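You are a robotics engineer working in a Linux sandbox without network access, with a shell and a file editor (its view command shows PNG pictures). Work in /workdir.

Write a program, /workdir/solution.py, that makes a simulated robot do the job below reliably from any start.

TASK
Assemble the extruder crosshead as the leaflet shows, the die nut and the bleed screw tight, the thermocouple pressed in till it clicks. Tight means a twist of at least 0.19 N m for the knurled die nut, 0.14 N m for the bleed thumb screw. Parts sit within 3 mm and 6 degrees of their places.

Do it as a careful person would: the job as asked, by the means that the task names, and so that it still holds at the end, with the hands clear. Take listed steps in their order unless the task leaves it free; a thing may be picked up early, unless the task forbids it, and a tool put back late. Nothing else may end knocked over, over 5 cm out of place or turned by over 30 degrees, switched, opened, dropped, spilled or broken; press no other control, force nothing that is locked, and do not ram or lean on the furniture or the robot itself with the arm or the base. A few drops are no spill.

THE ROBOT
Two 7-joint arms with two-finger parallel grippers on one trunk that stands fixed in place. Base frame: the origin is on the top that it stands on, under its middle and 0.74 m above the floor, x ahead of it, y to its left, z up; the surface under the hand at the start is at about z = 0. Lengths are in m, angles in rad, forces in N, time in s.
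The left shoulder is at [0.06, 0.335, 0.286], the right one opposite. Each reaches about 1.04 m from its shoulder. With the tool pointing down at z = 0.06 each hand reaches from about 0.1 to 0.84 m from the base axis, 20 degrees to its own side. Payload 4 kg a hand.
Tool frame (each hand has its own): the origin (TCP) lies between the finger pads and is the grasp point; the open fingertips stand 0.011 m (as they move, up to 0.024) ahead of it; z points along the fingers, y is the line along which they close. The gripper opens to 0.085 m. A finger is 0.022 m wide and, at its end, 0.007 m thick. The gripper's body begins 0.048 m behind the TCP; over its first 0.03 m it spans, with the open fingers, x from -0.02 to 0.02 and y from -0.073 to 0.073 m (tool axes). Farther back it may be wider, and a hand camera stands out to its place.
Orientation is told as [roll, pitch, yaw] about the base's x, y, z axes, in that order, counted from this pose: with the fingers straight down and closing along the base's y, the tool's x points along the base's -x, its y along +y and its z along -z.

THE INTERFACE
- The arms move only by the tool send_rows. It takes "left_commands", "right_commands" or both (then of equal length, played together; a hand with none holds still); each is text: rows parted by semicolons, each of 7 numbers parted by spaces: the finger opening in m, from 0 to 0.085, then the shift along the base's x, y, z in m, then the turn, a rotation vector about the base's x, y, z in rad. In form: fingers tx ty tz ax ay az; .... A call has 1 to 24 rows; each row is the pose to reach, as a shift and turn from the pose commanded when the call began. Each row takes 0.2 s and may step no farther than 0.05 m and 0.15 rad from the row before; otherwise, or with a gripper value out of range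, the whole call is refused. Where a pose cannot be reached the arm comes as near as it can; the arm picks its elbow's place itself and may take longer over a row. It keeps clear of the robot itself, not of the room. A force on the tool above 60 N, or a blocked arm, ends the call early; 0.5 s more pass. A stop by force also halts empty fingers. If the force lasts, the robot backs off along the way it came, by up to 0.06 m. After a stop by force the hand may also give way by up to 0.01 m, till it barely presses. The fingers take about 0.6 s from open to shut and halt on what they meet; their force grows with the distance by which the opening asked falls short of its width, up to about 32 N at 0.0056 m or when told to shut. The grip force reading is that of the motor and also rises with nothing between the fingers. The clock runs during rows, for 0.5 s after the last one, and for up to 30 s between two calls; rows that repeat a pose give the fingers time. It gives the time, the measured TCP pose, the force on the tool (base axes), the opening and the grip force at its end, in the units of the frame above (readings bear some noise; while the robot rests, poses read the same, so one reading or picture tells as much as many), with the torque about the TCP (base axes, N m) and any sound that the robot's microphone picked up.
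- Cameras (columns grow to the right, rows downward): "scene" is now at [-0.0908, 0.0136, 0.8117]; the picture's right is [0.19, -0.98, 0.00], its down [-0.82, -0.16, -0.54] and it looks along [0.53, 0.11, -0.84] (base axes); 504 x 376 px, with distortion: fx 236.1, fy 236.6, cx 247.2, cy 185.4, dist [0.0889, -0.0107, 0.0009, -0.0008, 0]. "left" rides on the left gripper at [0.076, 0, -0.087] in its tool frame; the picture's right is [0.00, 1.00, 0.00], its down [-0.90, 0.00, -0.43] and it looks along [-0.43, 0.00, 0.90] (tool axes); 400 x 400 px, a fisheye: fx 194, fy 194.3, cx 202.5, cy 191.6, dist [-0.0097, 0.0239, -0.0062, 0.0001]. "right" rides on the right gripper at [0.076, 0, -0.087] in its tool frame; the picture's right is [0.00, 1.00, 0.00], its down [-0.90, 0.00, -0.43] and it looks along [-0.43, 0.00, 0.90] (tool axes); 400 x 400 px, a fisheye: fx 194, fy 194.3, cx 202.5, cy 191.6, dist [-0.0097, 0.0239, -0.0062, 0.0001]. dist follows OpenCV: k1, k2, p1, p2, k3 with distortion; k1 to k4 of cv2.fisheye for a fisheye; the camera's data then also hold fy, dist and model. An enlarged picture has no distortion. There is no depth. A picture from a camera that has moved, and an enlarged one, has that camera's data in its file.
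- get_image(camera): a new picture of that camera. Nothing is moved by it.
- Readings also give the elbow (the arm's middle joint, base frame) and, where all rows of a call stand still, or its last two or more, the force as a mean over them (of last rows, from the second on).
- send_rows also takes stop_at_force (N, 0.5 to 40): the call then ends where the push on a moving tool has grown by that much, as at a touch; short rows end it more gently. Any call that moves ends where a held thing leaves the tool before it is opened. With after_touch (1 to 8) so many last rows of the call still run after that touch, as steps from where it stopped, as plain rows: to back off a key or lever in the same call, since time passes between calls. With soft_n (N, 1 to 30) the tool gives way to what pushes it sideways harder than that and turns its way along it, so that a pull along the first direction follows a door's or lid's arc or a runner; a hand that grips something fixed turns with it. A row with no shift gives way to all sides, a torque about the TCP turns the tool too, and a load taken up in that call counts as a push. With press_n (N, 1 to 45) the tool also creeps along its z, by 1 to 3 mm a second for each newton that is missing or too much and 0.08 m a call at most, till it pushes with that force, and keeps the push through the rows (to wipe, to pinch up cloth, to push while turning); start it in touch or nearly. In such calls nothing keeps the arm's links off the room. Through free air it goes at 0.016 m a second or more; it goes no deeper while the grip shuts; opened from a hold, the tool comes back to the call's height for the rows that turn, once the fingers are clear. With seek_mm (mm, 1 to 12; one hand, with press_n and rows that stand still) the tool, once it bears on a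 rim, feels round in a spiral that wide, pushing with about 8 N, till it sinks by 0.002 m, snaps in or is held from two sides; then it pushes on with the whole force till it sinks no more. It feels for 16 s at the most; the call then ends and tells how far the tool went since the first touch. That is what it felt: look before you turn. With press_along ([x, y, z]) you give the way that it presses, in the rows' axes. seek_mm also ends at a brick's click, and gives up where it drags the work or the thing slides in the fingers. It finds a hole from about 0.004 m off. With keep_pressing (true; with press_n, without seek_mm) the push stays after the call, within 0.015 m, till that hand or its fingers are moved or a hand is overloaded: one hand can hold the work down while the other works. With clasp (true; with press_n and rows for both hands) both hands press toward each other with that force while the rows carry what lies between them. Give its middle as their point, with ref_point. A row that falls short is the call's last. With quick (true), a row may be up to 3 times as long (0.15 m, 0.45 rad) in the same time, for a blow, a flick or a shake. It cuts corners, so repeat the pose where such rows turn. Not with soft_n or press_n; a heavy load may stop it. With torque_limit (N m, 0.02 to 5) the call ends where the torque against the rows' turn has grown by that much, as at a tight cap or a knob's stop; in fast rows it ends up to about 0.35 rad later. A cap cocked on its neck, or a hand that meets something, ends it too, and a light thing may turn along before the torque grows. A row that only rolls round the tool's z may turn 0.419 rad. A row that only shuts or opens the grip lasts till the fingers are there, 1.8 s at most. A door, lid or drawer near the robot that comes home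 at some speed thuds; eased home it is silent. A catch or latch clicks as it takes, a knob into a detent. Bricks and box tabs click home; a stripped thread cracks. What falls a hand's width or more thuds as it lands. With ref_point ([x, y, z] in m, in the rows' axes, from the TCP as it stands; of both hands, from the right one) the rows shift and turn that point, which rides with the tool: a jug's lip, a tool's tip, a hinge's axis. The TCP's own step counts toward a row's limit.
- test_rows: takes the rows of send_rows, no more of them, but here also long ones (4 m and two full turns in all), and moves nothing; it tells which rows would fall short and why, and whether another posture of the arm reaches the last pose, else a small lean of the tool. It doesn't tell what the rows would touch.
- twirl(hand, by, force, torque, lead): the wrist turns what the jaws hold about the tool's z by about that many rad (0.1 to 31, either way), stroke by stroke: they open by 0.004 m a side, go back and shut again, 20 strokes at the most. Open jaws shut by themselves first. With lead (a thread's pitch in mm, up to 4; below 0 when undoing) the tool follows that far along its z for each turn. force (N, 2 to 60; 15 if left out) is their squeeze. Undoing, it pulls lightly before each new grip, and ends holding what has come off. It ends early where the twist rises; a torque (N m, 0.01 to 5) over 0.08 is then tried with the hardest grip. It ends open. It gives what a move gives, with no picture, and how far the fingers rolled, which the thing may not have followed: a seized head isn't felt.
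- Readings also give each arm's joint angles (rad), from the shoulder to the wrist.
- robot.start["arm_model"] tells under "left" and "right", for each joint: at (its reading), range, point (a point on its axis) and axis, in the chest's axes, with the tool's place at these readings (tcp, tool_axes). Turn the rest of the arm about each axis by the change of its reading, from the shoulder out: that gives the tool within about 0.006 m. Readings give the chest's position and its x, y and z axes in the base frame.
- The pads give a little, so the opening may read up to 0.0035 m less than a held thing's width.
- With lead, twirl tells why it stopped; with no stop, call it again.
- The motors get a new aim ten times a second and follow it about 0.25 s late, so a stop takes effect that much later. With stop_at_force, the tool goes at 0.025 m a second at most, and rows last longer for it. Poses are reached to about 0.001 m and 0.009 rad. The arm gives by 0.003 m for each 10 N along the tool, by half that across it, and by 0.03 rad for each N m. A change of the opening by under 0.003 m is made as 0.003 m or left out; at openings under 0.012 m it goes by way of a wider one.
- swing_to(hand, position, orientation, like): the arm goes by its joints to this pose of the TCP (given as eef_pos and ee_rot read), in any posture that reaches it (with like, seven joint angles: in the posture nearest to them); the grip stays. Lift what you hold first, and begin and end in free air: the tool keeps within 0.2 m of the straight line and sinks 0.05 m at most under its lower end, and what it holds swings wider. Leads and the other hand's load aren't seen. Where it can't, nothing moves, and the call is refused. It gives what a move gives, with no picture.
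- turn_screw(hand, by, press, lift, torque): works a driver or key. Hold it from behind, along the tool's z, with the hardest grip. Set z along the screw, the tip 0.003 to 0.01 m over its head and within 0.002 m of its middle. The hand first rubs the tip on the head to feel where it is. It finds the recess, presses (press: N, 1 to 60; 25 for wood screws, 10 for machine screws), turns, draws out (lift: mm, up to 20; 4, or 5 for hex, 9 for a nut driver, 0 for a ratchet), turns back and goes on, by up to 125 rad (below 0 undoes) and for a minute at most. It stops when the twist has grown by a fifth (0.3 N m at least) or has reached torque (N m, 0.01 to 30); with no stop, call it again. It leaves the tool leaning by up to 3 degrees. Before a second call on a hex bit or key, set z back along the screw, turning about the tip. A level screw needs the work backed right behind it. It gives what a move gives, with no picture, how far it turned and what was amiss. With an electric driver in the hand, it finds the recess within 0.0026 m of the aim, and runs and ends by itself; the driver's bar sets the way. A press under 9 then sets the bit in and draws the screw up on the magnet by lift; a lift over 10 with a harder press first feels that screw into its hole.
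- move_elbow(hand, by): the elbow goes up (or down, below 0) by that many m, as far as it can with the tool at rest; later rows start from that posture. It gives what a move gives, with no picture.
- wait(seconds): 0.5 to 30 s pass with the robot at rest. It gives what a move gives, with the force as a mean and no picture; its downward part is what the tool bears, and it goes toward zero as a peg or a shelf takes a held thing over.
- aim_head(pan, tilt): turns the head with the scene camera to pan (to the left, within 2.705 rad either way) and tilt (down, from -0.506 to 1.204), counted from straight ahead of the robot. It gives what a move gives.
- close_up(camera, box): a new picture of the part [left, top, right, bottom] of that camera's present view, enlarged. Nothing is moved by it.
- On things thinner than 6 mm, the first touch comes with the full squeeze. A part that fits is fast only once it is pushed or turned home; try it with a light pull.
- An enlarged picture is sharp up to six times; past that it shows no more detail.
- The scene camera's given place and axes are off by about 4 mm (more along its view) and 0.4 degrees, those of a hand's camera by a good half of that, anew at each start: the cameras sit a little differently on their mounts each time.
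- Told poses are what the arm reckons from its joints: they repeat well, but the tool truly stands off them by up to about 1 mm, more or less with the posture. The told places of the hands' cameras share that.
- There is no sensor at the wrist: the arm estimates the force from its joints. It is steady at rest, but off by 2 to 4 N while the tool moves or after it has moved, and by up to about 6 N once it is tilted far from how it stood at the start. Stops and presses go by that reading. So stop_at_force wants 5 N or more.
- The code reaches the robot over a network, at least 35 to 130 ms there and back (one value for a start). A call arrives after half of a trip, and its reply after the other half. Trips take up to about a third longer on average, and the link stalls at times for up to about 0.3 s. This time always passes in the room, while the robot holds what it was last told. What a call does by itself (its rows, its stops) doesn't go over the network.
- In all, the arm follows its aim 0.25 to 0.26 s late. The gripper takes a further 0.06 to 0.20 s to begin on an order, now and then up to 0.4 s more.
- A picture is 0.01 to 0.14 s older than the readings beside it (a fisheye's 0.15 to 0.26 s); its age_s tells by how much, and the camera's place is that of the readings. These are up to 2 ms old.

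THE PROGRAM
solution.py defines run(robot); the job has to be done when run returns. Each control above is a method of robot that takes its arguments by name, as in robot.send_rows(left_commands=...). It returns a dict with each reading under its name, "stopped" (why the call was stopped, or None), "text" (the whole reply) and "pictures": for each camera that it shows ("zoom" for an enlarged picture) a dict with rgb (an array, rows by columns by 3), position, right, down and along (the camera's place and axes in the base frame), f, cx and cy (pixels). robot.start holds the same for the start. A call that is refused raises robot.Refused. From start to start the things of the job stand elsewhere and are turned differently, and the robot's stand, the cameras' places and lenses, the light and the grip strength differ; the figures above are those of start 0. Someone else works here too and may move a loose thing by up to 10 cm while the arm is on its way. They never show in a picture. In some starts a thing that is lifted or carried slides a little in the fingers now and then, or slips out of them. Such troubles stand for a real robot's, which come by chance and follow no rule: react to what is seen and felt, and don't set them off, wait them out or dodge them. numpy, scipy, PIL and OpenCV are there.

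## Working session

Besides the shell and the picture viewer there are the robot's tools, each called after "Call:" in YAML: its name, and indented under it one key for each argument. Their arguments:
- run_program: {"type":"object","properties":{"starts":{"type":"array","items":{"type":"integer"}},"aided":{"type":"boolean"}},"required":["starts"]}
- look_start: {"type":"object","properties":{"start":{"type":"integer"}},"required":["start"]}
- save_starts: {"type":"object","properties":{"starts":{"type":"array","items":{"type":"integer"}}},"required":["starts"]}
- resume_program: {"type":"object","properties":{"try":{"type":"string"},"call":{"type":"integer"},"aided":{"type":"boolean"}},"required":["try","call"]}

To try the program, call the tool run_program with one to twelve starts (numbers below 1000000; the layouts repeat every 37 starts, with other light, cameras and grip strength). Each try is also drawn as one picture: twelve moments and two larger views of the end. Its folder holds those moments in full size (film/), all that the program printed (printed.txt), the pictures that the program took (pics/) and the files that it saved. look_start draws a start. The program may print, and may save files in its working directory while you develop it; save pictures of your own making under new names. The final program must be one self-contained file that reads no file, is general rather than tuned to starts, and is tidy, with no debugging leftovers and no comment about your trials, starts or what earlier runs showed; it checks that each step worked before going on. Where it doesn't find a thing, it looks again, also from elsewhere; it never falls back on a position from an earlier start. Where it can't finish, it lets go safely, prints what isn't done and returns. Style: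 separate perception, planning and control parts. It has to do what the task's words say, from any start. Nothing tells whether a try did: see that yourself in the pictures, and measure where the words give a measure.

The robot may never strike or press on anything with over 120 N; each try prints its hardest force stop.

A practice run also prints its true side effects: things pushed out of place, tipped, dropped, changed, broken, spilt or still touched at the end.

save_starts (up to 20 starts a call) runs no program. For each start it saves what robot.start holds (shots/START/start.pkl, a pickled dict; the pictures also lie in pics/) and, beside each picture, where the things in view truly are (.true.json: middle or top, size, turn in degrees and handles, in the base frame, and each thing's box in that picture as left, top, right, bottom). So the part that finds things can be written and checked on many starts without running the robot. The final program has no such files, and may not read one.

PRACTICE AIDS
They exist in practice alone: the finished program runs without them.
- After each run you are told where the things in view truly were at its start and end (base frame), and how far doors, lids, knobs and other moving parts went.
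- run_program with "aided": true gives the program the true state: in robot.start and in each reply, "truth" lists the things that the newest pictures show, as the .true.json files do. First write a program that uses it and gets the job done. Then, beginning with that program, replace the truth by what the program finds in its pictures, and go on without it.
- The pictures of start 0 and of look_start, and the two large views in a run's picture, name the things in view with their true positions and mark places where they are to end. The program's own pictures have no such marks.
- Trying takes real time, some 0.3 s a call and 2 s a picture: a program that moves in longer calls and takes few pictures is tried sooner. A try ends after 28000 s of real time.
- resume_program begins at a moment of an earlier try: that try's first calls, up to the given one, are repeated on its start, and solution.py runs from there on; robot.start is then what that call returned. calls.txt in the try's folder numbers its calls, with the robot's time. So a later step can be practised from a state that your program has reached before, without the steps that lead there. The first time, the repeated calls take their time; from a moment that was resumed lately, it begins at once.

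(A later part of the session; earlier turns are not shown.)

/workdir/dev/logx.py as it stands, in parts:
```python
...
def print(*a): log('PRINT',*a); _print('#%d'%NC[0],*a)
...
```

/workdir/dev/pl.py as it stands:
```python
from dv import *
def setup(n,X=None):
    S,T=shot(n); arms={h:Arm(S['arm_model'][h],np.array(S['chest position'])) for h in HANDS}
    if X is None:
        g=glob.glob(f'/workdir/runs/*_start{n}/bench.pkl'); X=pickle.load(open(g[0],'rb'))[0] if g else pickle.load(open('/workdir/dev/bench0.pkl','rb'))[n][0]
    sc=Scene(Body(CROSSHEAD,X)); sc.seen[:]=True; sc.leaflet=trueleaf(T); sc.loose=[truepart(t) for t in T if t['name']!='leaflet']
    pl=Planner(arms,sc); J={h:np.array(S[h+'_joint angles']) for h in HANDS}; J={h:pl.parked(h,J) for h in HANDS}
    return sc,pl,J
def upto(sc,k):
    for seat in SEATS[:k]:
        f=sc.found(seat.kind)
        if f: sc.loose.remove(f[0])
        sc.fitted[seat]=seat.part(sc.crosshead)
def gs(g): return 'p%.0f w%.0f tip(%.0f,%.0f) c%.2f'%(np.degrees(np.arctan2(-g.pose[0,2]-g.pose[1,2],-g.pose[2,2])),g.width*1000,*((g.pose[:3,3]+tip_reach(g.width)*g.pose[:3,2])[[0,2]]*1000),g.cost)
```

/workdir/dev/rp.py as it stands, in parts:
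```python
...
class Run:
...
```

```bash
cd /workdir; grep -n "=====\|PRINT" runs/016_start27/log.txt | cut -c1-160; awk '/  #448 /,/  #530 /' runs/016_start27/log.txt | grep -v "so far" | cut -c1-190
```

```text
71:===== cartridge heater #51 cpu 43s mem 168MB
105:===== cartridge heater #71 cpu 50s mem 198MB
121:PRINT Fitting the cartridge heater: the part has slipped out of the fingers.
169:PRINT Fitting the cartridge heater: the part has slipped out of the fingers.
207:===== cartridge heater #138 cpu 97s mem 202MB
243:===== cartridge heater #160 cpu 106s mem 209MB
276:===== screen slide #179 cpu 111s mem 209MB
309:===== thermocouple #198 cpu 122s mem 209MB
354:===== bleed screw #225 cpu 127s mem 209MB
514:===== flow cartridge #315 cpu 136s mem 209MB
575:PRINT Fitting the flow cartridge: the right arm was stopped on its way: stopped (right hand): the held thing left the tool; the commanded pose is now the me
662:===== guide tip #405 cpu 218s mem 209MB
695:===== die cup #424 cpu 223s mem 226MB
731:===== extrusion die #446 cpu 230s mem 226MB
738:PRINT Fitting the extrusion die: the extrusion die lies otherwise than it seemed from afar.
753:PRINT Fitting the extrusion die: the fingers shut to 0.0 mm on the extrusion die.
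790:===== thrust ring #481 cpu 255s mem 226MB
808:PRINT Fitting the thrust ring: the left arm was stopped on its way: stopped (left hand): the held thing left the tool; the commanded pose is now the measure
828:PRINT Fitting the thrust ring: the fingers shut to 0.0 mm on the thrust ring.
841:PRINT Fitting the thrust ring: the thrust ring lies otherwise than it seemed from afar.
857:PRINT Fitting the thrust ring: the fingers shut to 0.0 mm on the thrust ring.
873:PRINT Fitting the thrust ring: the thrust ring is not where it was thought to be.
922:PRINT Fitting the thrust ring: the fingers shut to 0.0 mm on the thrust ring.
959:PRINT Fitting the thrust ring: the thrust ring lies otherwise than it seemed from afar.
975:PRINT Fitting the thrust ring: the thrust ring is not where it was thought to be.
992:PRINT Fitting the thrust ring: the thrust ring is not where it was thought to be.
1010:PRINT Fitting the thrust ring: the thrust ring is not where it was thought to be.
1026:PRINT Fitting the thrust ring: the thrust ring is not where it was thought to be.
1143:PRINT Fitting the thrust ring: the fingers shut to 0.0 mm on the thrust ring.
1163:PRINT Fitting the thrust ring: the fingers shut to 0.0 mm on the thrust ring.
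1174:PRINT Fitting the thrust ring: the cartridge heater is no longer where it was.
1188:PRINT Fitting the thrust ring: the thrust ring is not where it was thought to be.
1231:PRINT Fitting the thrust ring: the thrust ring lies otherwise than it seemed.
1232:PRINT Stopped: the thrust ring could not be fitted. Not done: thrust ring, die nut.
  #448 1014.8 send_rows l  [ 337.7 -104.2  131.2] w34.5 F [-0.8 -0.9  2.4] q [1.02 0.86 0.01 1.15 0.02 1.42 0.1 ]
  #449 close_up {'camera': 'left', 'box': [69, 23, 332, 287]}
    update 4.6s - [] + []
    measure 0.2s die[332 -93   9] t0 q1.60 [10.1  0.9  9.8]/[ 99.5 -62.2 -79.1] sup 0.95
PRINT Fitting the extrusion die: the extrusion die lies otherwise than it seemed from afar.
    leg 0.1s die[332 -93   9] t0 q1.60 left pitch 0 w16 lvl 9 lean 0 cost 2.4 to seat
  #450 1023.0 swing_to l  [332.  -92.6 133.5] w34.5 F [-1.3 -1.3  2. ] q [ 0.    0.    0.01 -0.   -0.    0.01  0.  ]
  #451 1024.4 send_rows l  [330.8 -93.  133.1] w28.5 F [-1.5 -1.4  0.7] q [ 1.    0.62  0.    1.57 -0.01  0.94 -0.73]
  #452 close_up {'camera': 'left', 'box': [74, 44, 327, 297]}
    update 4.3s - [] + []
    measure 0.3s die[332 -93   9] t0 q1.60 [ 0.1  0.1 -0. ]/[ 0. -0.  0.] sup 0.96
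  #453 1030.5 send_rows l  [332.1 -93.2 132.8] w28.5 F [-2.7 -2.   0.9] q [ 1.    0.63  0.    1.56 -0.    0.95 -0.73]
  #454 1032.1 send_rows l  [332.1 -91.5  78.2] w28.5 F [ 0.  -1.   1.9] q [ 1.    0.71  0.    1.63 -0.    0.8  -0.74]
  #455 close_up {'camera': 'left', 'box': [165, 155, 239, 229]}
    measure 0.3s die[332 -93   9] t0 q1.60 [-0.1 -0.5  0.2]/[ 0.  0. -0.] sup 0.85
  #456 1034.8 send_rows l {'stop_at_force': 10} [331.3 -94.   33.8] w28.5 F [-1.4 -1.9  1. ] q [ 1.    0.79  0.    1.64 -0.    0.71 -0.74]
  #457 1036.2 send_rows l  [331.2 -93.9  33.5] w0.0 F [-1.5 -1.5  0.8] q [ 1.    0.79  0.    1.64 -0.    0.71 -0.74]
  #458 1037.6 send_rows l  [331.3 -93.9  33.5] w27.9 F [-1.3 -1.7  0.9] q [ 1.    0.79  0.    1.64 -0.    0.71 -0.74]
  #459 1039.8 send_rows l  [330.9 -94.1 134. ] w27.9 F [-1.8 -1.9  1.5] q [ 1.    0.63  0.    1.56 -0.    0.96 -0.74]
PRINT Fitting the extrusion die: the fingers shut to 0.0 mm on the extrusion die.
  #460 1041.3 swing_to l  [383.  -94.3 204.8] w27.9 F [-1.5  0.4  2.9] q [ 0.01 -0.    0.01 -0.   -0.01  0.    0.01]
  #461 1042.7 send_rows l  [382.1 -94.3 203.6] w85.2 F [-1.  -1.2  3. ] q [ 0.93  0.61  0.01  1.35  0.    1.18 -0.92]
  #462 close_up {'camera': 'left', 'box': [87, 76, 315, 305]}
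    update 6.9s - [] + ['die[377 -55   9] t0 q1.79']
    leg 0.3s die[377 -55   9] t0 q1.79 left pitch 0 w16 lvl 9 lean 0 cost 2.0 to seat
  #463 1051.5 swing_to l  [377.  -54.6 132.7] w85.2 F [-1.5  0.3  0.6] q [ 0.01  0.    0.01 -0.   -0.01  0.    0.01]
  #464 1052.9 send_rows l  [376.9 -55.6 133.4] w27.6 F [-0.6  0.   2. ] q [ 0.89  0.62  0.01  1.58 -0.    0.94 -0.88]
  #465 close_up {'camera': 'left', 'box': [75, 45, 327, 297]}
    update 0.6s - [] + []
    measure 0.1s die[377 -55   9] t0 q1.79 [-0.2  0.2  0. ]/[-0.  0.  0.] sup 0.94
  #466 1055.1 send_rows l  [377.2 -54.6 133.7] w27.6 F [-0.1  0.3  1.6] q [ 0.88  0.62  0.01  1.58 -0.    0.94 -0.87]
  #467 1056.7 send_rows l  [375.5 -53.6  78.1] w27.6 F [-0.3 -1.2  0.3] q [ 0.88  0.7   0.    1.65 -0.01  0.79 -0.87]
  #468 close_up {'camera': 'left', 'box': [164, 153, 239, 227]}
    measure 0.3s die[376 -55   9] t0 q1.79 [-0.2 -0.5  0.2]/[ 0.   0.1 -0. ] sup 0.86
  #469 1059.6 send_rows l {'stop_at_force': 10} [376.7 -55.3  33.2] w27.6 F [-2.2 -1.1  1.2] q [ 0.89  0.78  0.01  1.66 -0.01  0.7  -0.87]
  #470 1060.7 send_rows l  [376.6 -55.3  33.2] w15.9 F [-1.8 -1.4  1.9] q [ 0.89  0.78  0.01  1.66 -0.01  0.7  -0.87]
  #471 1062.9 send_rows l  [376.8 -55.7 133.8] w15.9 F [-2.  -0.8  3.6] q [ 0.89  0.62  0.01  1.58 -0.01  0.95 -0.87]
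  #472 close_up {'camera': 'left', 'box': [119, 133, 282, 296]}
    measure_held 0.2s [-0.3  0.6 -0.1]/[ 0.4 -0.  -0. ] sup 0.89
  #473 1064.8 swing_to l  [250.8 -59.2 179.2] w15.9 F [-1.5 -0.6  1.2] q [-0.01  0.   -0.01 -0.    0.    0.   -0.  ]
  #474 1066.2 send_rows l  [250.5 -58.9 178.8] w15.9 F [-2.  -0.6  1. ] q [ 1.1   0.43 -0.01  1.75  0.    0.96 -0.84]
  #475 close_up {'camera': 'left', 'box': [120, 133, 283, 297]}
    measure_held 0.2s [0.2 0.1 0.2]/[-0.1 -0.  -0. ] sup 0.98
    measure_crosshead 0.1s [-0.3 -0.6  0.1]/[-0.   0.1  0. ]
  #476 1068.5 send_rows l {'stop_at_force': 8} [249.8 -58.6 156.3] w15.9 F [-1.7 -2.1  0.7] q [ 1.11  0.46 -0.01  1.79  0.01  0.88 -0.86]
  #477 close_up {'camera': 'left', 'box': [120, 133, 283, 296]}
    measure_held 0.3s [-0.1  0.  -0. ]/[-0.1 -0.  -0. ] sup 0.93
    measure_crosshead 0.2s [-0.2 -0.5  0.4]/[-0.   0.1  0. ]
  #478 1070.8 send_rows l {'stop_at_force': 8} [250.1 -59.6 142.9] w15.9 F [-2.5 -1.4  1.6] q [ 1.1   0.48 -0.01  1.8   0.    0.85 -0.85]
      | stopped in row 2 (left hand): the force on the tool changed by as much as was asked; the commanded pose now lies on the row's line, as far along as the tool got
    lower 0.9s extrusion die aside 0.0,0.0 [ 0.  -0.6 -0.7]
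  #479 1071.9 send_rows l  [250.1 -59.6 142.9] w24.0 F [-2.2 -1.6  1.5] q [ 1.1   0.48 -0.01  1.8   0.    0.85 -0.85]
  #480 1073.7 send_rows l  [249.8 -59.2 179.2] w24.0 F [-0.8  0.4  1.1] q [ 1.1   0.43 -0.02  1.75  0.    0.96 -0.85]
  #481 close_up {'camera': 'left', 'box': [111, 111, 290, 290]}
    measure_crosshead 0.1s [-0.6 -0.6  0.1]/[-0.   0.1  0.1]
    measure_seated 0.1s extrusion die [ 0.4 -0.  -0.6]/[0.1 0.4 0. ] sup 0.90
===== thrust ring #481 cpu 255s mem 226MB
    leg 0.3s ring[  99 -246    4] t0 q0.53 left pitch 15 w36 lvl 4 lean 15 cost 3.6 to seat
  #482 1079.0 swing_to l  [ 111.7 -223.9  123.6] w24.0 F [-0.8 -1.8  2.4] q [ 0.01  0.    0.02 -0.01 -0.02  0.01  0.02]
  #483 1080.4 send_rows l  [ 111.6 -223.6  123.6] w48.0 F [-0.2 -0.7  1.3] q [ 1.43  0.64  0.07  1.63 -0.33  0.7  -2.19]
  #484 close_up {'camera': 'left', 'box': [72, 39, 329, 296]}
    update 3.3s - [] + []
    measure 0.2s ring[  97 -244    4] t0 q0.53 [-1.7  2.6 -0.1]/[ 0. -0.  0.] sup 0.94
  #485 1085.5 send_rows l  [ 110.  -220.6  124.2] w48.0 F [ 0.  -2.3  1.7] q [ 1.42  0.63  0.06  1.64 -0.33  0.7  -2.18]
  #486 1087.1 send_rows l  [ 104.5 -232.    70. ] w48.0 F [-0.5 -1.3  3. ] q [ 1.42  0.74  0.04  1.64 -0.36  0.6  -2.16]
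  #487 close_up {'camera': 'left', 'box': [158, 147, 243, 231]}
    measure 0.3s ring[  96 -245    4] t0 q0.53 [-0.5 -0.8 -0.6]/[0.  0.  0.1] sup 0.97
  #488 1089.9 send_rows l {'stop_at_force': 10} [  98.2 -241.5   25.8] w48.0 F [-2.1 -2.2  2.7] q [ 1.44  0.83  0.03  1.63 -0.38  0.51 -2.15]
  #489 1091.3 send_rows l  [  98.1 -241.4   25.6] w35.7 F [-1.8 -2.1  2. ] q [ 1.44  0.83  0.03  1.63 -0.38  0.51 -2.15]
  #490 1093.5 send_rows l  [ 109.7 -221.5  124.1] w35.7 F [-1.5 -1.8  1.3] q [ 1.43  0.63  0.06  1.63 -0.31  0.7  -2.21]
  #491 close_up {'camera': 'left', 'box': [112, 126, 290, 304]}
    measure_held 0.3s [-0.1  0.2  0. ]/[ 0.3 -0.  -0. ] sup 0.93
  #492 1095.7 swing_to l  [ 228.7 -101.6  173.6] w0.0 F [-0.7 -0.6  3.1] q [ 0.1   0.08  0.01 -0.07 -0.01 -0.01 -0.03]
      | stopped (left hand): the held thing left the tool; the commanded pose is now the measured one
PRINT Fitting the thrust ring: the left arm was stopped on its way: stopped (left hand): the held thing left the tool; the commanded pose is now the measured one.
  #493 1097.6 swing_to l  [254.8 -57.3 204.5] w0.0 F [-1.  -2.   1.4] q [ 0.01 -0.    0.01 -0.   -0.   -0.    0.01]
  #494 1099.0 send_rows l  [253.8 -56.5 203.6] w85.2 F [-1.  -2.   1.6] q [ 1.12  0.4   0.01  1.71  0.    1.04 -2.16]
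  #495 close_up {'camera': 'left', 'box': [87, 76, 316, 305]}
    update 3.1s - [] + ['ring[ 48 -41   5] t0 q1.98']
    leg 0.1s ring[ 48 -41   5] t0 q1.98 None
    clearing 16.8s ring[ 48 -41   5] t0 q1.98 left pitch 20 w36 lvl 7 lean 20 cost 3.5 to ring[390 -90   5] t0 q1.98 rough True
  #496 1124.0 swing_to l  [ 80.1 -73.2 123.8] w85.2 F [-2.4 -0.7  1.2] q [-0.    0.01 -0.   -0.    0.    0.01  0.  ]
  #497 1125.4 send_rows l  [ 79.9 -74.2 124.8] w48.3 F [-1.9 -0.2  1. ] q [ 1.04  0.71 -0.53  1.64  0.12  1.13 -0.8 ]
  #498 close_up {'camera': 'left', 'box': [77, 49, 324, 296]}
    update 4.9s - [] + []
    measure 0.2s ring[ 51 -39   4] t0 q1.98 [ 3.1  2.  -0. ]/[ 0.  0. -0.] sup 0.78
  #499 1132.0 send_rows l  [ 83.8 -72.  124.5] w48.3 F [-1.8  0.2  0.3] q [ 1.03  0.71 -0.54  1.64  0.12  1.13 -0.78]
  #500 1133.6 send_rows l  [ 71.7 -59.1  71.4] w48.3 F [-1.  -1.7  0.6] q [ 1.06  0.78 -0.51  1.73  0.15  0.98 -0.8 ]
  #501 close_up {'camera': 'left', 'box': [161, 153, 242, 234]}
    measure 0.3s ring[ 51 -38   4] t0 q1.98 [ 0.6  1.  -0.4]/[ 0. -0.  0.] sup 0.88
  #502 1136.4 send_rows l {'stop_at_force': 10} [ 62.4 -49.7  28.7] w48.3 F [-1.2 -0.2  1.3] q [ 1.1   0.84 -0.47  1.8   0.18  0.85 -0.83]
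  #503 1137.8 send_rows l  [ 63.3 -52.2  32.7] w0.0 F [ 1.2 -1.9 10.3] q [ 1.1   0.83 -0.47  1.79  0.17  0.85 -0.83]
  #504 1139.6 send_rows l  [ 63.4 -52.1  33. ] w47.7 F [0.1 0.1 1.3] q [ 1.1   0.83 -0.47  1.79  0.17  0.86 -0.83]
  #505 1141.8 send_rows l  [ 82.4 -69.8 120.3] w47.7 F [-1.5 -1.2  1.2] q [ 1.05  0.71 -0.52  1.65  0.12  1.12 -0.78]
PRINT Fitting the thrust ring: the fingers shut to 0.0 mm on the thrust ring.
  #506 1143.3 swing_to l  [ 108.7 -114.7  203.9] w47.7 F [-0.4 -0.8  1.1] q [ 0.01 -0.01  0.03 -0.   -0.02 -0.    0.02]
  #507 1144.7 send_rows l  [ 107.3 -114.5  204.2] w85.2 F [-0.9 -1.1  2.3] q [ 1.03  0.51 -0.66  1.66  0.35  1.09 -0.74]
  #508 close_up {'camera': 'left', 'box': [87, 76, 315, 305]}
    update 1.5s - [] + ['ring[ 56 -45  18] t90 q1.13']
    leg 2.9s ring[ 56 -45  18] t90 q1.13 left pitch 120 w36 lvl 1 lean 30 cost 3.9 to ring[390 -90  18] t90 q0.00
  #509 1153.5 swing_to l  [ 360.5 -409.3  512.6] w85.2 F [-1.9 -2.   0.1] q [-0.    0.   -0.01 -0.    0.01  0.   -0.01]
  #510 1157.8 swing_to l  [ 379.7 -213.3  432.8] w85.2 F [-0.1 -3.1  2.5] q [-0.01 -0.   -0.02  0.    0.01  0.01 -0.  ]
  #511 1160.2 swing_to l  [ 95.3 -88.9 120.7] w85.2 F [-1.9 -0.4  1.2] q [-0.01 -0.   -0.02  0.    0.01  0.01 -0.01]
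  #512 1161.6 send_rows l  [ 95.3 -90.1 120.4] w48.3 F [-1.4 -0.7  0.6] q [ 1.57  0.83  0.47  1.43  2.64 -1.49 -0.14]
  #513 close_up {'camera': 'left', 'box': [72, 43, 331, 302]}
    update 5.0s - [] + []
    measure 0.2s ring[ 50 -39   4] t0 q1.13 [18.   0.2 13.5]/[ 98.9 -44.  -98.9] sup 1.00
PRINT Fitting the thrust ring: the thrust ring lies otherwise than it seemed from afar.
    leg 0.1s ring[ 50 -39   4] t0 q1.13 None
    clearing 11.2s ring[ 50 -39   4] t0 q1.13 left pitch 35 w36 lvl 10 lean 35 cost 2.9 to ring[390 -90   5] t0 q1.13 rough True
  #514 1179.2 swing_to l  [ 99.  -86.8 114.6] w48.3 F [-1.6 -0.8  0.8] q [-0.01 -0.   -0.01 -0.01  0.01  0.   -0.  ]
  #515 1180.5 send_rows l  [ 99.2 -86.8 114.7] w48.3 F [-1.6 -0.4  0.7] q [ 1.51  0.89  0.46  1.39  2.6  -1.57 -0.16]
  #516 close_up {'camera': 'left', 'box': [79, 53, 324, 297]}
    update 3.7s - [] + ['tip[ 50 -39  20] t0 q0.75']
    measure 0.2s ring[ 50 -39   4] t0 q1.13 [ 0.3  0.  -0. ]/[0. 0. 0.] sup 0.94
  #517 1186.0 send_rows l  [100.1 -86.9 114.5] w48.3 F [-1.4 -0.3  0.4] q [ 1.52  0.88  0.46  1.39  2.61 -1.56 -0.16]
  #518 1187.6 send_rows l  [ 79.2 -66.6  67.2] w48.3 F [-2.2 -0.7  2.2] q [ 1.54  0.92  0.43  1.51  2.57 -1.42 -0.12]
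  #519 close_up {'camera': 'left', 'box': [160, 152, 240, 232]}
    measure 0.4s ring[ 51 -39   4] t0 q1.13 [ 0.7 -0.2 -0.2]/[0. 0. 0.] sup 0.92
  #520 1190.5 send_rows l {'stop_at_force': 10} [ 63.9 -51.2  28.1] w48.3 F [-0.7 -0.9  0.8] q [ 1.56  0.96  0.41  1.6   2.54 -1.31 -0.08]
  #521 1192.3 send_rows l  [ 66.2 -55.5  32.9] w0.0 F [ 2.1 -6.1 11.8] q [ 1.56  0.95  0.41  1.59  2.54 -1.31 -0.09]
  #522 1194.3 send_rows l  [ 66.3 -55.6  33.2] w48.3 F [-1.7 -1.5  2.2] q [ 1.56  0.95  0.41  1.59  2.54 -1.31 -0.09]
  #523 1196.5 send_rows l  [ 97.6 -84.9 108.4] w48.3 F [-1.7 -0.6  0.8] q [ 1.51  0.88  0.44  1.41  2.61 -1.54 -0.16]
PRINT Fitting the thrust ring: the fingers shut to 0.0 mm on the thrust ring.
  #524 1198.1 swing_to l  [108.1 -93.8 210.6] w48.3 F [-0.5 -1.3  0.8] q [-0.02 -0.01 -0.03  0.    0.01  0.01 -0.02]
  #525 1199.5 send_rows l  [109.2 -94.8 210.2] w85.2 F [-1.2 -1.   1.2] q [ 1.63  0.61  0.53  1.46  2.7  -1.5  -0.32]
  #526 close_up {'camera': 'left', 'box': [87, 76, 316, 305]}
    update 4.8s - [] + ['ring[ 58 -46  18] t90 q1.83']
    leg 5.7s ring[ 58 -46  18] t90 q1.83 left pitch 105 w36 lvl 1 lean 21 cost 3.3 to ring[390 -90  18] t90 q0.00
  #527 1212.3 swing_to l  [100.2 -48.2 130.4] w85.2 F [ 0.3 -1.5  2.7] q [-0.04 -0.01 -0.05 -0.    0.02  0.02 -0.02]
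  #528 1213.7 send_rows l  [100.2 -48.2 130.5] w48.3 F [ 0.5 -2.2  2. ] q [ 1.61  0.54  0.61  1.96  2.41 -1.06  0.19]
  #529 close_up {'camera': 'left', 'box': [76, 43, 333, 300]}
    update 4.3s - [] + []
    measure 0.2s ring[ 58 -45  18] t90 q1.83 [-0.  -0.4  1.5]/[-0.4  0.1 -0. ] sup 0.56
  #530 1219.7 send_rows l  [ 98.8 -46.3 130.6] w48.3 F [ 0.  -1.8  2.1] q [ 1.62  0.53  0.61  1.96  2.41 -1.06  0.19]
```

```bash
cd /workdir/dev; export OMP_NUM_THREADS=1 OPENBLAS_NUM_THREADS=1; python3 rp.py 016_start27 495 498 501 508 513 519 526 529 449 452 455 462; python3 - <<'E'
from rp import *
r=Run('016_start27')
for i in (449,452,455,462,495,498,501,508,513,519,526,529):
    print(i,[ (t['name'],t['centre'],t['tilt']) for t in r.calls[i][2].get('truth',[]) if 'ring' in t['name'] or 'extrusion' in t['name']])
E
```

```text
449 [('extrusion die', [0.332, -0.094, 0.009], 0), ('thrust ring', [0.097, -0.245, 0.005], 0)]
452 [('extrusion die', [0.332, -0.094, 0.009], 0), ('thrust ring', [0.097, -0.245, 0.005], 0)]
455 [('extrusion die', [0.332, -0.094, 0.009], 0), ('thrust ring', [0.097, -0.245, 0.005], 0)]
462 [('extrusion die', [0.377, -0.055, 0.009], 0), ('thrust ring', [0.097, -0.245, 0.005], 0)]
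495 [('extrusion die', [0.25, -0.061, 0.119], 2), ('thrust ring', [0.052, -0.039, 0.005], 0)]
498 [('extrusion die', [0.25, -0.061, 0.119], 2), ('thrust ring', [0.052, -0.039, 0.005], 0)]
501 [('extrusion die', [0.25, -0.061, 0.119], 2), ('thrust ring', [0.052, -0.039, 0.005], 0)]
508 [('extrusion die', [0.25, -0.061, 0.119], 2), ('thrust ring', [0.05, -0.039, 0.005], 0)]
513 [('extrusion die', [0.25, -0.061, 0.119], 2), ('thrust ring', [0.05, -0.039, 0.005], 0)]
519 [('extrusion die', [0.25, -0.061, 0.119], 2), ('thrust ring', [0.05, -0.039, 0.005], 0)]
526 [('extrusion die', [0.25, -0.061, 0.119], 2), ('thrust ring', [0.05, -0.039, 0.005], 0)]
529 [('extrusion die', [0.25, -0.061, 0.119], 2), ('thrust ring', [0.05, -0.039, 0.005], 0)]
```

View /workdir/pics/m.png

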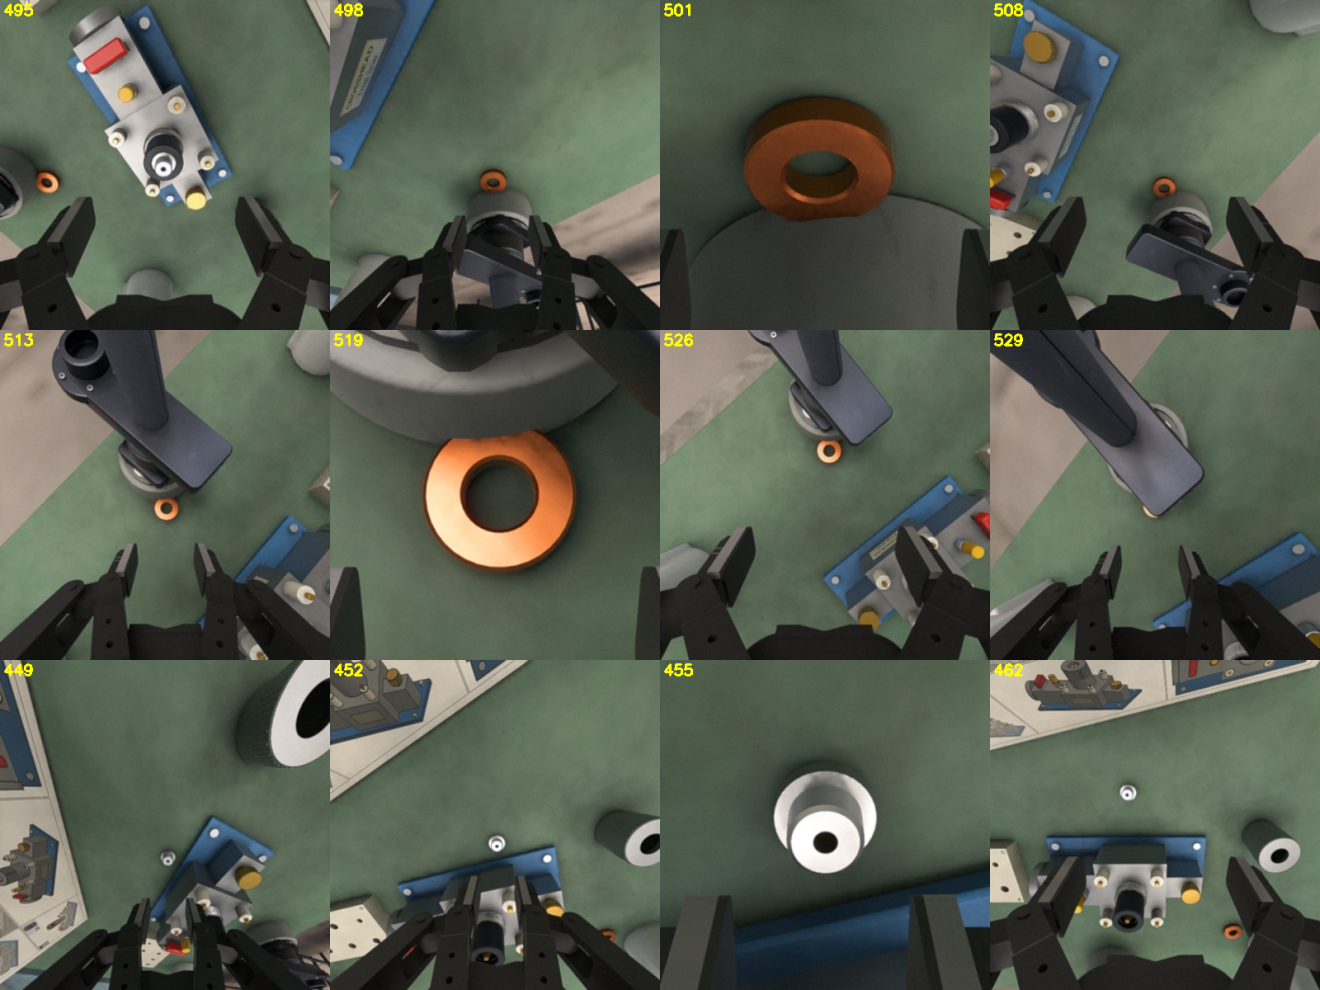

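```bash
cd /workdir; grep -c "rough True" runs/01[456]_*/log.txt | grep -v ":0"; grep -h "clearing" runs/01[456]_*/log.txt | cut -c1-150 | head -30; cat dev/t25.py; for d in runs/01[456]_*; do echo -n "$(basename $d) slips: "; grep -c "PRINT.*\(slipped\|left the tool\)" $d/log.txt; done | grep -v ": 0" | tr '\n' ';'
```

```text
runs/014_start15/log.txt:1
runs/014_start51/log.txt:1
runs/015_start16/log.txt:3
runs/015_start86/log.txt:2
runs/015_start88/log.txt:1
runs/016_start27/log.txt:6
    clearing 3.5s slid[ 61 406  37] t0 q1.77 left pitch 50 w41 lvl 48 lean 50 cost 4.0 to slid[370 -50  37] t0 q1.77 rough True
    clearing 3.1s ther[324 -38   8] t92 q1.47 left pitch 92 w52 lvl 26 lean 20 cost 2.1 to ther[390  30   8] t92 q1.47 rough True
    clearing 2.4s ther[318 111   8] t92 q1.52 right pitch 92 w52 lvl 26 lean 10 cost 2.1 to ther[430 150   8] t92 q1.52 rough True
    clearing 0.7s ther[254 -90  64] t92 q0.59 left pitch 93 w52 lvl 27 lean 10 cost 3.4 to ther[410 150   8] t92 q0.59 rough True
    clearing 4.0s ther[254 -88  70] t92 q0.85 right pitch 93 w52 lvl 27 lean 10 cost 2.2 to ther[410 150   8] t92 q0.85 rough True
    clearing 8.2s heat[134 -17  33] t0 q2.19 left pitch 0 w16 lvl 41 lean 0 cost 3.2 to heat[269  31  33] t0 q2.19 rough True
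    clearing 8.9s heat[134 -17  33] t0 q2.23 right pitch 0 w16 lvl 41 lean 0 cost 2.9 to heat[269  31  33] t0 q2.23 rough True
    clearing 4.2s ther[325 -38   8] t92 q1.38 left pitch 92 w52 lvl 26 lean 20 cost 2.1 to ther[390  30   8] t92 q1.38 rough True
    clearing 16.8s ring[ 48 -41   5] t0 q1.98 left pitch 20 w36 lvl 7 lean 20 cost 3.5 to ring[390 -90   5] t0 q1.98 rough True
    clearing 11.2s ring[ 50 -39   4] t0 q1.13 left pitch 35 w36 lvl 10 lean 35 cost 2.9 to ring[390 -90   5] t0 q1.13 rough True
    clearing 4.6s ring[ 53 -47  18] t90 q1.19 left pitch 90 w9 lvl 5 lean 35 cost 4.0 to ring[390 -90  18] t90 q1.19 rough True
    clearing 29.5s ring[ 52 -42   5] t0 q1.92 left pitch 35 w35 lvl 10 lean 35 cost 4.2 to ring[390 -90   5] t0 q1.92 rough True
    clearing 49.6s ring[ 49 -41   5] t0 q1.91 left pitch 35 w36 lvl 10 lean 35 cost 5.5 to ring[390 -90   5] t0 q1.91 rough True
    clearing 1.9s heat[ 57 -51  33] t0 q0.91 left pitch 15 w17 lvl 44 lean 15 cost 1.3 to heat[390 -90  33] t0 q0.91 rough False
    clearing 1.4s ring[ 56 -30  18] t90 q2.12 left pitch 66 w18 lvl 10 lean 35 cost 6.6 to ring[390 -90  18] t90 q2.12 rough True
from rp import *
# random cramped placements: is there a way?
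from collections import Counter
rng=np.random.default_rng(int(sys.argv[1])); C=Counter()
def ls(l): return l and '%s %s %s lean %.0f cost %.1f'%(l.hand[0],gs(l.grip),'ROUGH' if l.grip.rough else '',np.degrees(np.arccos(min(1,-l.pick.tool[2,2]))),l.cost)
for it in range(int(sys.argv[2])):
    n=int(rng.integers(37)); sc,pl,J=setup(n); k=int(rng.integers(len(SEATS))); upto(sc,k); seat=SEATS[k]; f=sc.found(seat.kind)
    if not f: continue
    old=f[0]; sc.loose.remove(old); rests=seat.kind.rests(); mode=sys.argv[3]
    for _ in range(3000):
        rest=rests[rng.integers(len(rests))]; at=old.middle*(1,1,0)+np.r_[rng.uniform(-.1,.1,2),0]
        if mode=='near': at=placed(sc.crosshead.pose,(rng.uniform(-.43,.16),rng.uniform(-.11,.11),0))
        p=Part(seat.kind.shape,frame(at,turn(EZ,rng.uniform(0,6.3)))@rest,seat.kind,quality=1.)
        g=-sc.sunk(p,sc.things()+sc.bulky()+pl.stands)
        if g>0.0003 and sc.inset(at)>0.04 and (mode!='near' or g<0.008): break
    sc.loose.append(p); t=time.process_time(); leg=pl.leg(p,seat,J); res='leg'
    if not leg:
        c=pl.clearing(p,seat,J); res='none' if not c else 'self' if c[0] is p else 'other'
        print(n,res,show(p),'X',(local(sc.crosshead.pose,p.middle)*1000).round(),(p.axis@sc.crosshead.pose[:3,:3]).round(1),'gap %.0f'%(g*1000),c and ls(c[1]),'%.1fs'%(time.process_time()-t),flush=True)
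    C[res]+=1
print(C)
015_start31 slips: 5;015_start8 slips: 2;015_start9 slips: 2;016_start123 slips: 1;016_start20 slips: 1;016_start23 slips: 2;016_start25 slips: 1;016_start27 slips: 4;016_start30 slips: 3;016_start32 slips: 2;
```

```bash
cd /workdir; awk '/  #530 /,/  #770 /' runs/016_start27/log.txt | grep -v "so far\|swing_to\|send_rows [lr]  .*w[48]" | cut -c1-170 | head -150
```

```text
  #532 close_up {'camera': 'left', 'box': [159, 148, 244, 233]}
    measure 0.3s ring[ 58 -45  18] t90 q1.83 [0. 0. 0.]/[0. 0. 0.] sup 0.00
PRINT Fitting the thrust ring: the thrust ring is not where it was thought to be.
  #536 close_up {'camera': 'left', 'box': [87, 77, 315, 304]}
    update 1.6s - [] + []
  #542 aim_head {'pan': -0.10540773275786461, 'tilt': 1.1401093232423172}
  #543 wait {'seconds': 0.5}
  #544 get_image {'camera': 'scene'}
  #545 close_up {'camera': 'scene', 'box': [199, 162, 304, 240]}
    update 5.5s - [] + ['ring[ 51 -49  18] t90 q1.20']
  #546 close_up {'camera': 'scene', 'box': [208, 125, 302, 195]}
    update 4.0s - [] + []
  #547 close_up {'camera': 'scene', 'box': [136, 155, 234, 228]}
    update 2.0s - [] + []
  #548 close_up {'camera': 'scene', 'box': [267, 143, 360, 213]}
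    update 1.9s - [] + []
  #549 close_up {'camera': 'scene', 'box': [259, 199, 364, 277]}
    update 0.3s - [] + []
  #550 close_up {'camera': 'scene', 'box': [145, 116, 232, 181]}
    update 0.2s - [] + []
  #551 close_up {'camera': 'scene', 'box': [137, 207, 244, 287]}
    update 0.3s - [] + []
  #552 close_up {'camera': 'scene', 'box': [268, 103, 352, 165]}
    update 0.2s - [] + []
  #553 close_up {'camera': 'scene', 'box': [205, 199, 316, 282]}
    update 1.1s - [] + []
  #554 close_up {'camera': 'scene', 'box': [87, 150, 172, 214]}
    update 0.2s - [] + []
    leg 4.8s ring[ 51 -49  18] t90 q1.20 left pitch 105 w36 lvl -1 lean 15 cost 3.0 to ring[390 -90  18] t90 q0.00
  #558 close_up {'camera': 'left', 'box': [71, 47, 330, 306]}
    update 7.0s - [] + []
    measure 0.2s ring[ 55 -48  18] t90 q1.20 [ 0.  -4.6 -0.6]/[-9.5  0.3 -0. ] sup 0.60
  #562 close_up {'camera': 'left', 'box': [159, 158, 243, 243]}
    measure 0.4s ring[ 55 -50  18] t92 q1.20 [-0.2  0.5 -1.4]/[1.7 2.2 0. ] sup 0.33
  #563 1290.1 send_rows l {'stop_at_force': 10} [ 59.8 -60.1  32.8] w48.3 F [-0.5 -0.2  2.5] q [ 1.52  0.73  0.02  1.84 -0.13  0.78 -0.28]
  #564 1291.7 send_rows l  [ 59.7 -60.   32.6] w0.0 F [-0.6 -0.6  2.4] q [ 1.52  0.73  0.02  1.84 -0.13  0.78 -0.28]
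PRINT Fitting the thrust ring: the fingers shut to 0.0 mm on the thrust ring.
  #569 close_up {'camera': 'left', 'box': [87, 77, 315, 305]}
    update 3.5s - [] + []
  #572 aim_head {'pan': -0.10540773275786461, 'tilt': 1.1401093232423172}
  #573 wait {'seconds': 0.5}
  #574 get_image {'camera': 'scene'}
  #575 close_up {'camera': 'scene', 'box': [199, 162, 304, 240]}
    update 6.3s - [] + ['ring[ 51 -49  18] t90 q1.19']
  #576 close_up {'camera': 'scene', 'box': [208, 125, 302, 195]}
    update 4.3s - [] + []
  #577 close_up {'camera': 'scene', 'box': [136, 155, 234, 228]}
    update 2.2s - [] + []
  #578 close_up {'camera': 'scene', 'box': [267, 143, 360, 213]}
    update 2.5s - [] + []
  #579 close_up {'camera': 'scene', 'box': [259, 199, 364, 277]}
    update 0.3s - [] + []
  #580 close_up {'camera': 'scene', 'box': [145, 116, 232, 181]}
    update 0.2s - [] + []
  #581 close_up {'camera': 'scene', 'box': [137, 207, 244, 287]}
    update 0.3s - [] + []
  #582 close_up {'camera': 'scene', 'box': [268, 103, 352, 165]}
    update 0.1s - [] + []
  #583 close_up {'camera': 'scene', 'box': [205, 199, 316, 282]}
    update 0.9s - [] + []
  #584 close_up {'camera': 'scene', 'box': [87, 150, 172, 214]}
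    update 0.2s - [] + []
    leg 4.9s ring[ 51 -49  18] t90 q1.19 left pitch 105 w36 lvl -2 lean 21 cost 3.9 to ring[390 -90  18] t90 q0.00
  #588 close_up {'camera': 'left', 'box': [76, 40, 332, 297]}
    update 6.4s - [] + []
    measure 0.2s ring[ 53 -47  18] t90 q1.19 [-0.  -1.8  1. ]/[16.8  0.5  0.1] sup 0.49
PRINT Fitting the thrust ring: the thrust ring lies otherwise than it seemed from afar.
    leg 0.0s ring[ 53 -47  18] t90 q1.19 None
    clearing 4.6s ring[ 53 -47  18] t90 q1.19 left pitch 90 w9 lvl 5 lean 35 cost 4.0 to ring[390 -90  18] t90 q1.19 rough True
  #592 1369.0 send_rows l  [131.1 -44.9 129.3] w20.7 F [ 0.3 -0.1  0.1] q [ 1.35  0.68  0.56  1.84  2.33 -1.33 -0.38]
  #593 close_up {'camera': 'left', 'box': [80, 48, 321, 289]}
    update 1.0s - [] + []
    measure 0.1s ring[ 56 -49  18] t90 q1.19 [ 0.  -3.5 -2.1]/[-12.8   0.   -0.1] sup 0.53
  #595 1372.7 send_rows l  [131.3 -29.8 128.9] w20.7 F [-0.8 -2.   1.8] q [ 1.31  0.61  0.57  2.    2.24 -1.21 -0.42]
  #596 1374.3 send_rows l  [103.5 -36.9  81. ] w20.7 F [-1.8 -1.9  0.9] q [ 1.34  0.69  0.5   2.06  2.12 -1.08 -0.34]
  #597 close_up {'camera': 'left', 'box': [161, 142, 240, 222]}
    measure 0.3s ring[ 50 -46  18] t90 q1.19 [-0.   5.7  4.7]/[14.8  0.2  0.2] sup 0.26
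  #598 1376.5 send_rows l  [131.1 -30.5 129.8] w20.7 F [-2.7 -1.   2. ] q [ 1.31  0.6   0.55  2.    2.25 -1.19 -0.44]
PRINT Fitting the thrust ring: the thrust ring is not where it was thought to be.
  #601 close_up {'camera': 'left', 'box': [87, 77, 316, 306]}
    update 2.8s - [] + ['ring[ 59 -45  18] t90 q1.98']
    leg 3.1s ring[ 59 -45  18] t90 q1.98 left pitch 105 w36 lvl 1 lean 21 cost 5.9 to ring[390 -90  18] t90 q0.00
  #604 close_up {'camera': 'left', 'box': [75, 43, 333, 300]}
    update 1.9s - [] + []
    measure 0.1s ring[ 54 -43  18] t89 q1.98 [0.  2.6 5.5]/[13.1 -0.  -0. ] sup 0.50
  #608 close_up {'camera': 'left', 'box': [160, 148, 246, 233]}
    measure 0.2s ring[ 54 -43  18] t89 q1.98 [0. 0. 0.]/[0. 0. 0.] sup 0.00
PRINT Fitting the thrust ring: the thrust ring is not where it was thought to be.
  #612 close_up {'camera': 'left', 'box': [87, 76, 315, 304]}
    update 3.1s - [] + ['ring[ 56 -46  18] t90 q2.16']
    leg 0.4s ring[ 56 -46  18] t90 q2.16 left pitch 45 w36 lvl -3 lean 45 cost 6.6 to seat
  #617 close_up {'camera': 'left', 'box': [70, 27, 334, 291]}
    update 7.3s - [] + []
    measure 0.1s ring[ 57 -48  18] t90 q2.16 [ 0.1 -0.5  2. ]/[0.6 0.  0. ] sup 0.57
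  #620 close_up {'camera': 'left', 'box': [158, 137, 245, 225]}
    measure 0.3s ring[ 58 -49  18] t90 q2.16 [ 0.1 -0.7  1.7]/[-0.9  0.3 -0. ] sup 0.22
PRINT Fitting the thrust ring: the thrust ring is not where it was thought to be.
  #624 close_up {'camera': 'left', 'box': [87, 76, 315, 304]}
    update 1.3s - [] + ['ring[ 55 -45  18] t90 q1.17']
    leg 1.5s ring[ 55 -45  18] t90 q1.17 left pitch 45 w36 lvl 9 lean 45 cost 7.5 to seat
  #627 close_up {'camera': 'left', 'box': [73, 42, 329, 298]}
    update 5.3s - [] + []
    measure 0.2s ring[ 52 -44  18] t90 q1.17 [-0.1 -0.8 -2.5]/[0.7 0.1 0. ] sup 0.40
  #630 close_up {'camera': 'left', 'box': [160, 154, 242, 237]}
    measure 0.3s ring[ 52 -44  18] t90 q1.17 [-0.  -0.1 -0.1]/[ 0.1 -0.   0. ] sup 0.08
PRINT Fitting the thrust ring: the thrust ring is not where it was thought to be.
  #634 close_up {'camera': 'left', 'box': [87, 76, 316, 304]}
    update 1.5s - [] + []
  #637 aim_head {'pan': -0.10540773275786461, 'tilt': 1.1401093232423172}
  #638 wait {'seconds': 0.5}
  #639 get_image {'camera': 'scene'}
  #640 close_up {'camera': 'scene', 'box': [199, 162, 304, 240]}
    update 6.3s - [] + []
  #641 close_up {'camera': 'scene', 'box': [208, 125, 302, 195]}
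    update 3.9s - [] + []
  #642 close_up {'camera': 'scene', 'box': [136, 155, 234, 228]}
    update 1.9s - [] + []
  #643 close_up {'camera': 'scene', 'box': [267, 143, 360, 213]}
    update 1.4s - [] + []
  #644 close_up {'camera': 'scene', 'box': [259, 199, 364, 277]}
    update 0.3s - [] + []
  #645 close_up {'camera': 'scene', 'box': [145, 116, 232, 181]}
    update 0.1s - [] + []
  #646 close_up {'camera': 'scene', 'box': [137, 207, 244, 287]}
    update 0.3s - [] + []
  #647 close_up {'camera': 'scene', 'box': [268, 103, 352, 165]}
    update 0.2s - [] + []
  #648 close_up {'camera': 'scene', 'box': [205, 199, 316, 282]}
    update 0.9s - [] + []
  #649 close_up {'camera': 'scene', 'box': [87, 150, 172, 214]}
    update 0.2s - [] + []
  #650 close_up {'camera': 'scene', 'box': [318, 118, 402, 181]}
    update 0.2s - [] + []
  #651 close_up {'camera': 'scene', 'box': [339, 203, 429, 270]}
    update 0.2s - [] + []
  #652 close_up {'camera': 'scene', 'box': [95, 110, 179, 173]}
    update 0.1s - [] + []
  #653 close_up {'camera': 'scene', 'box': [71, 230, 166, 301]}
    update 0.2s - [] + []
  #654 close_up {'camera': 'scene', 'box': [301, 79, 385, 141]}
    update 0.2s - [] + []
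  #655 close_up {'camera': 'scene', 'box': [143, 87, 227, 150]}
    update 0.2s - [] + []
  #656 close_up {'camera': 'scene', 'box': [253, 76, 337, 139]}
    update 0.2s - [] + []
  #659 close_up {'camera': 'right', 'box': [86, 76, 316, 306]}
    update 1.8s - [] + []
  #663 close_up {'camera': 'left', 'box': [87, 76, 315, 304]}
    update 0.5s - [] + []
  #666 close_up {'camera': 'left', 'box': [88, 77, 316, 305]}
```

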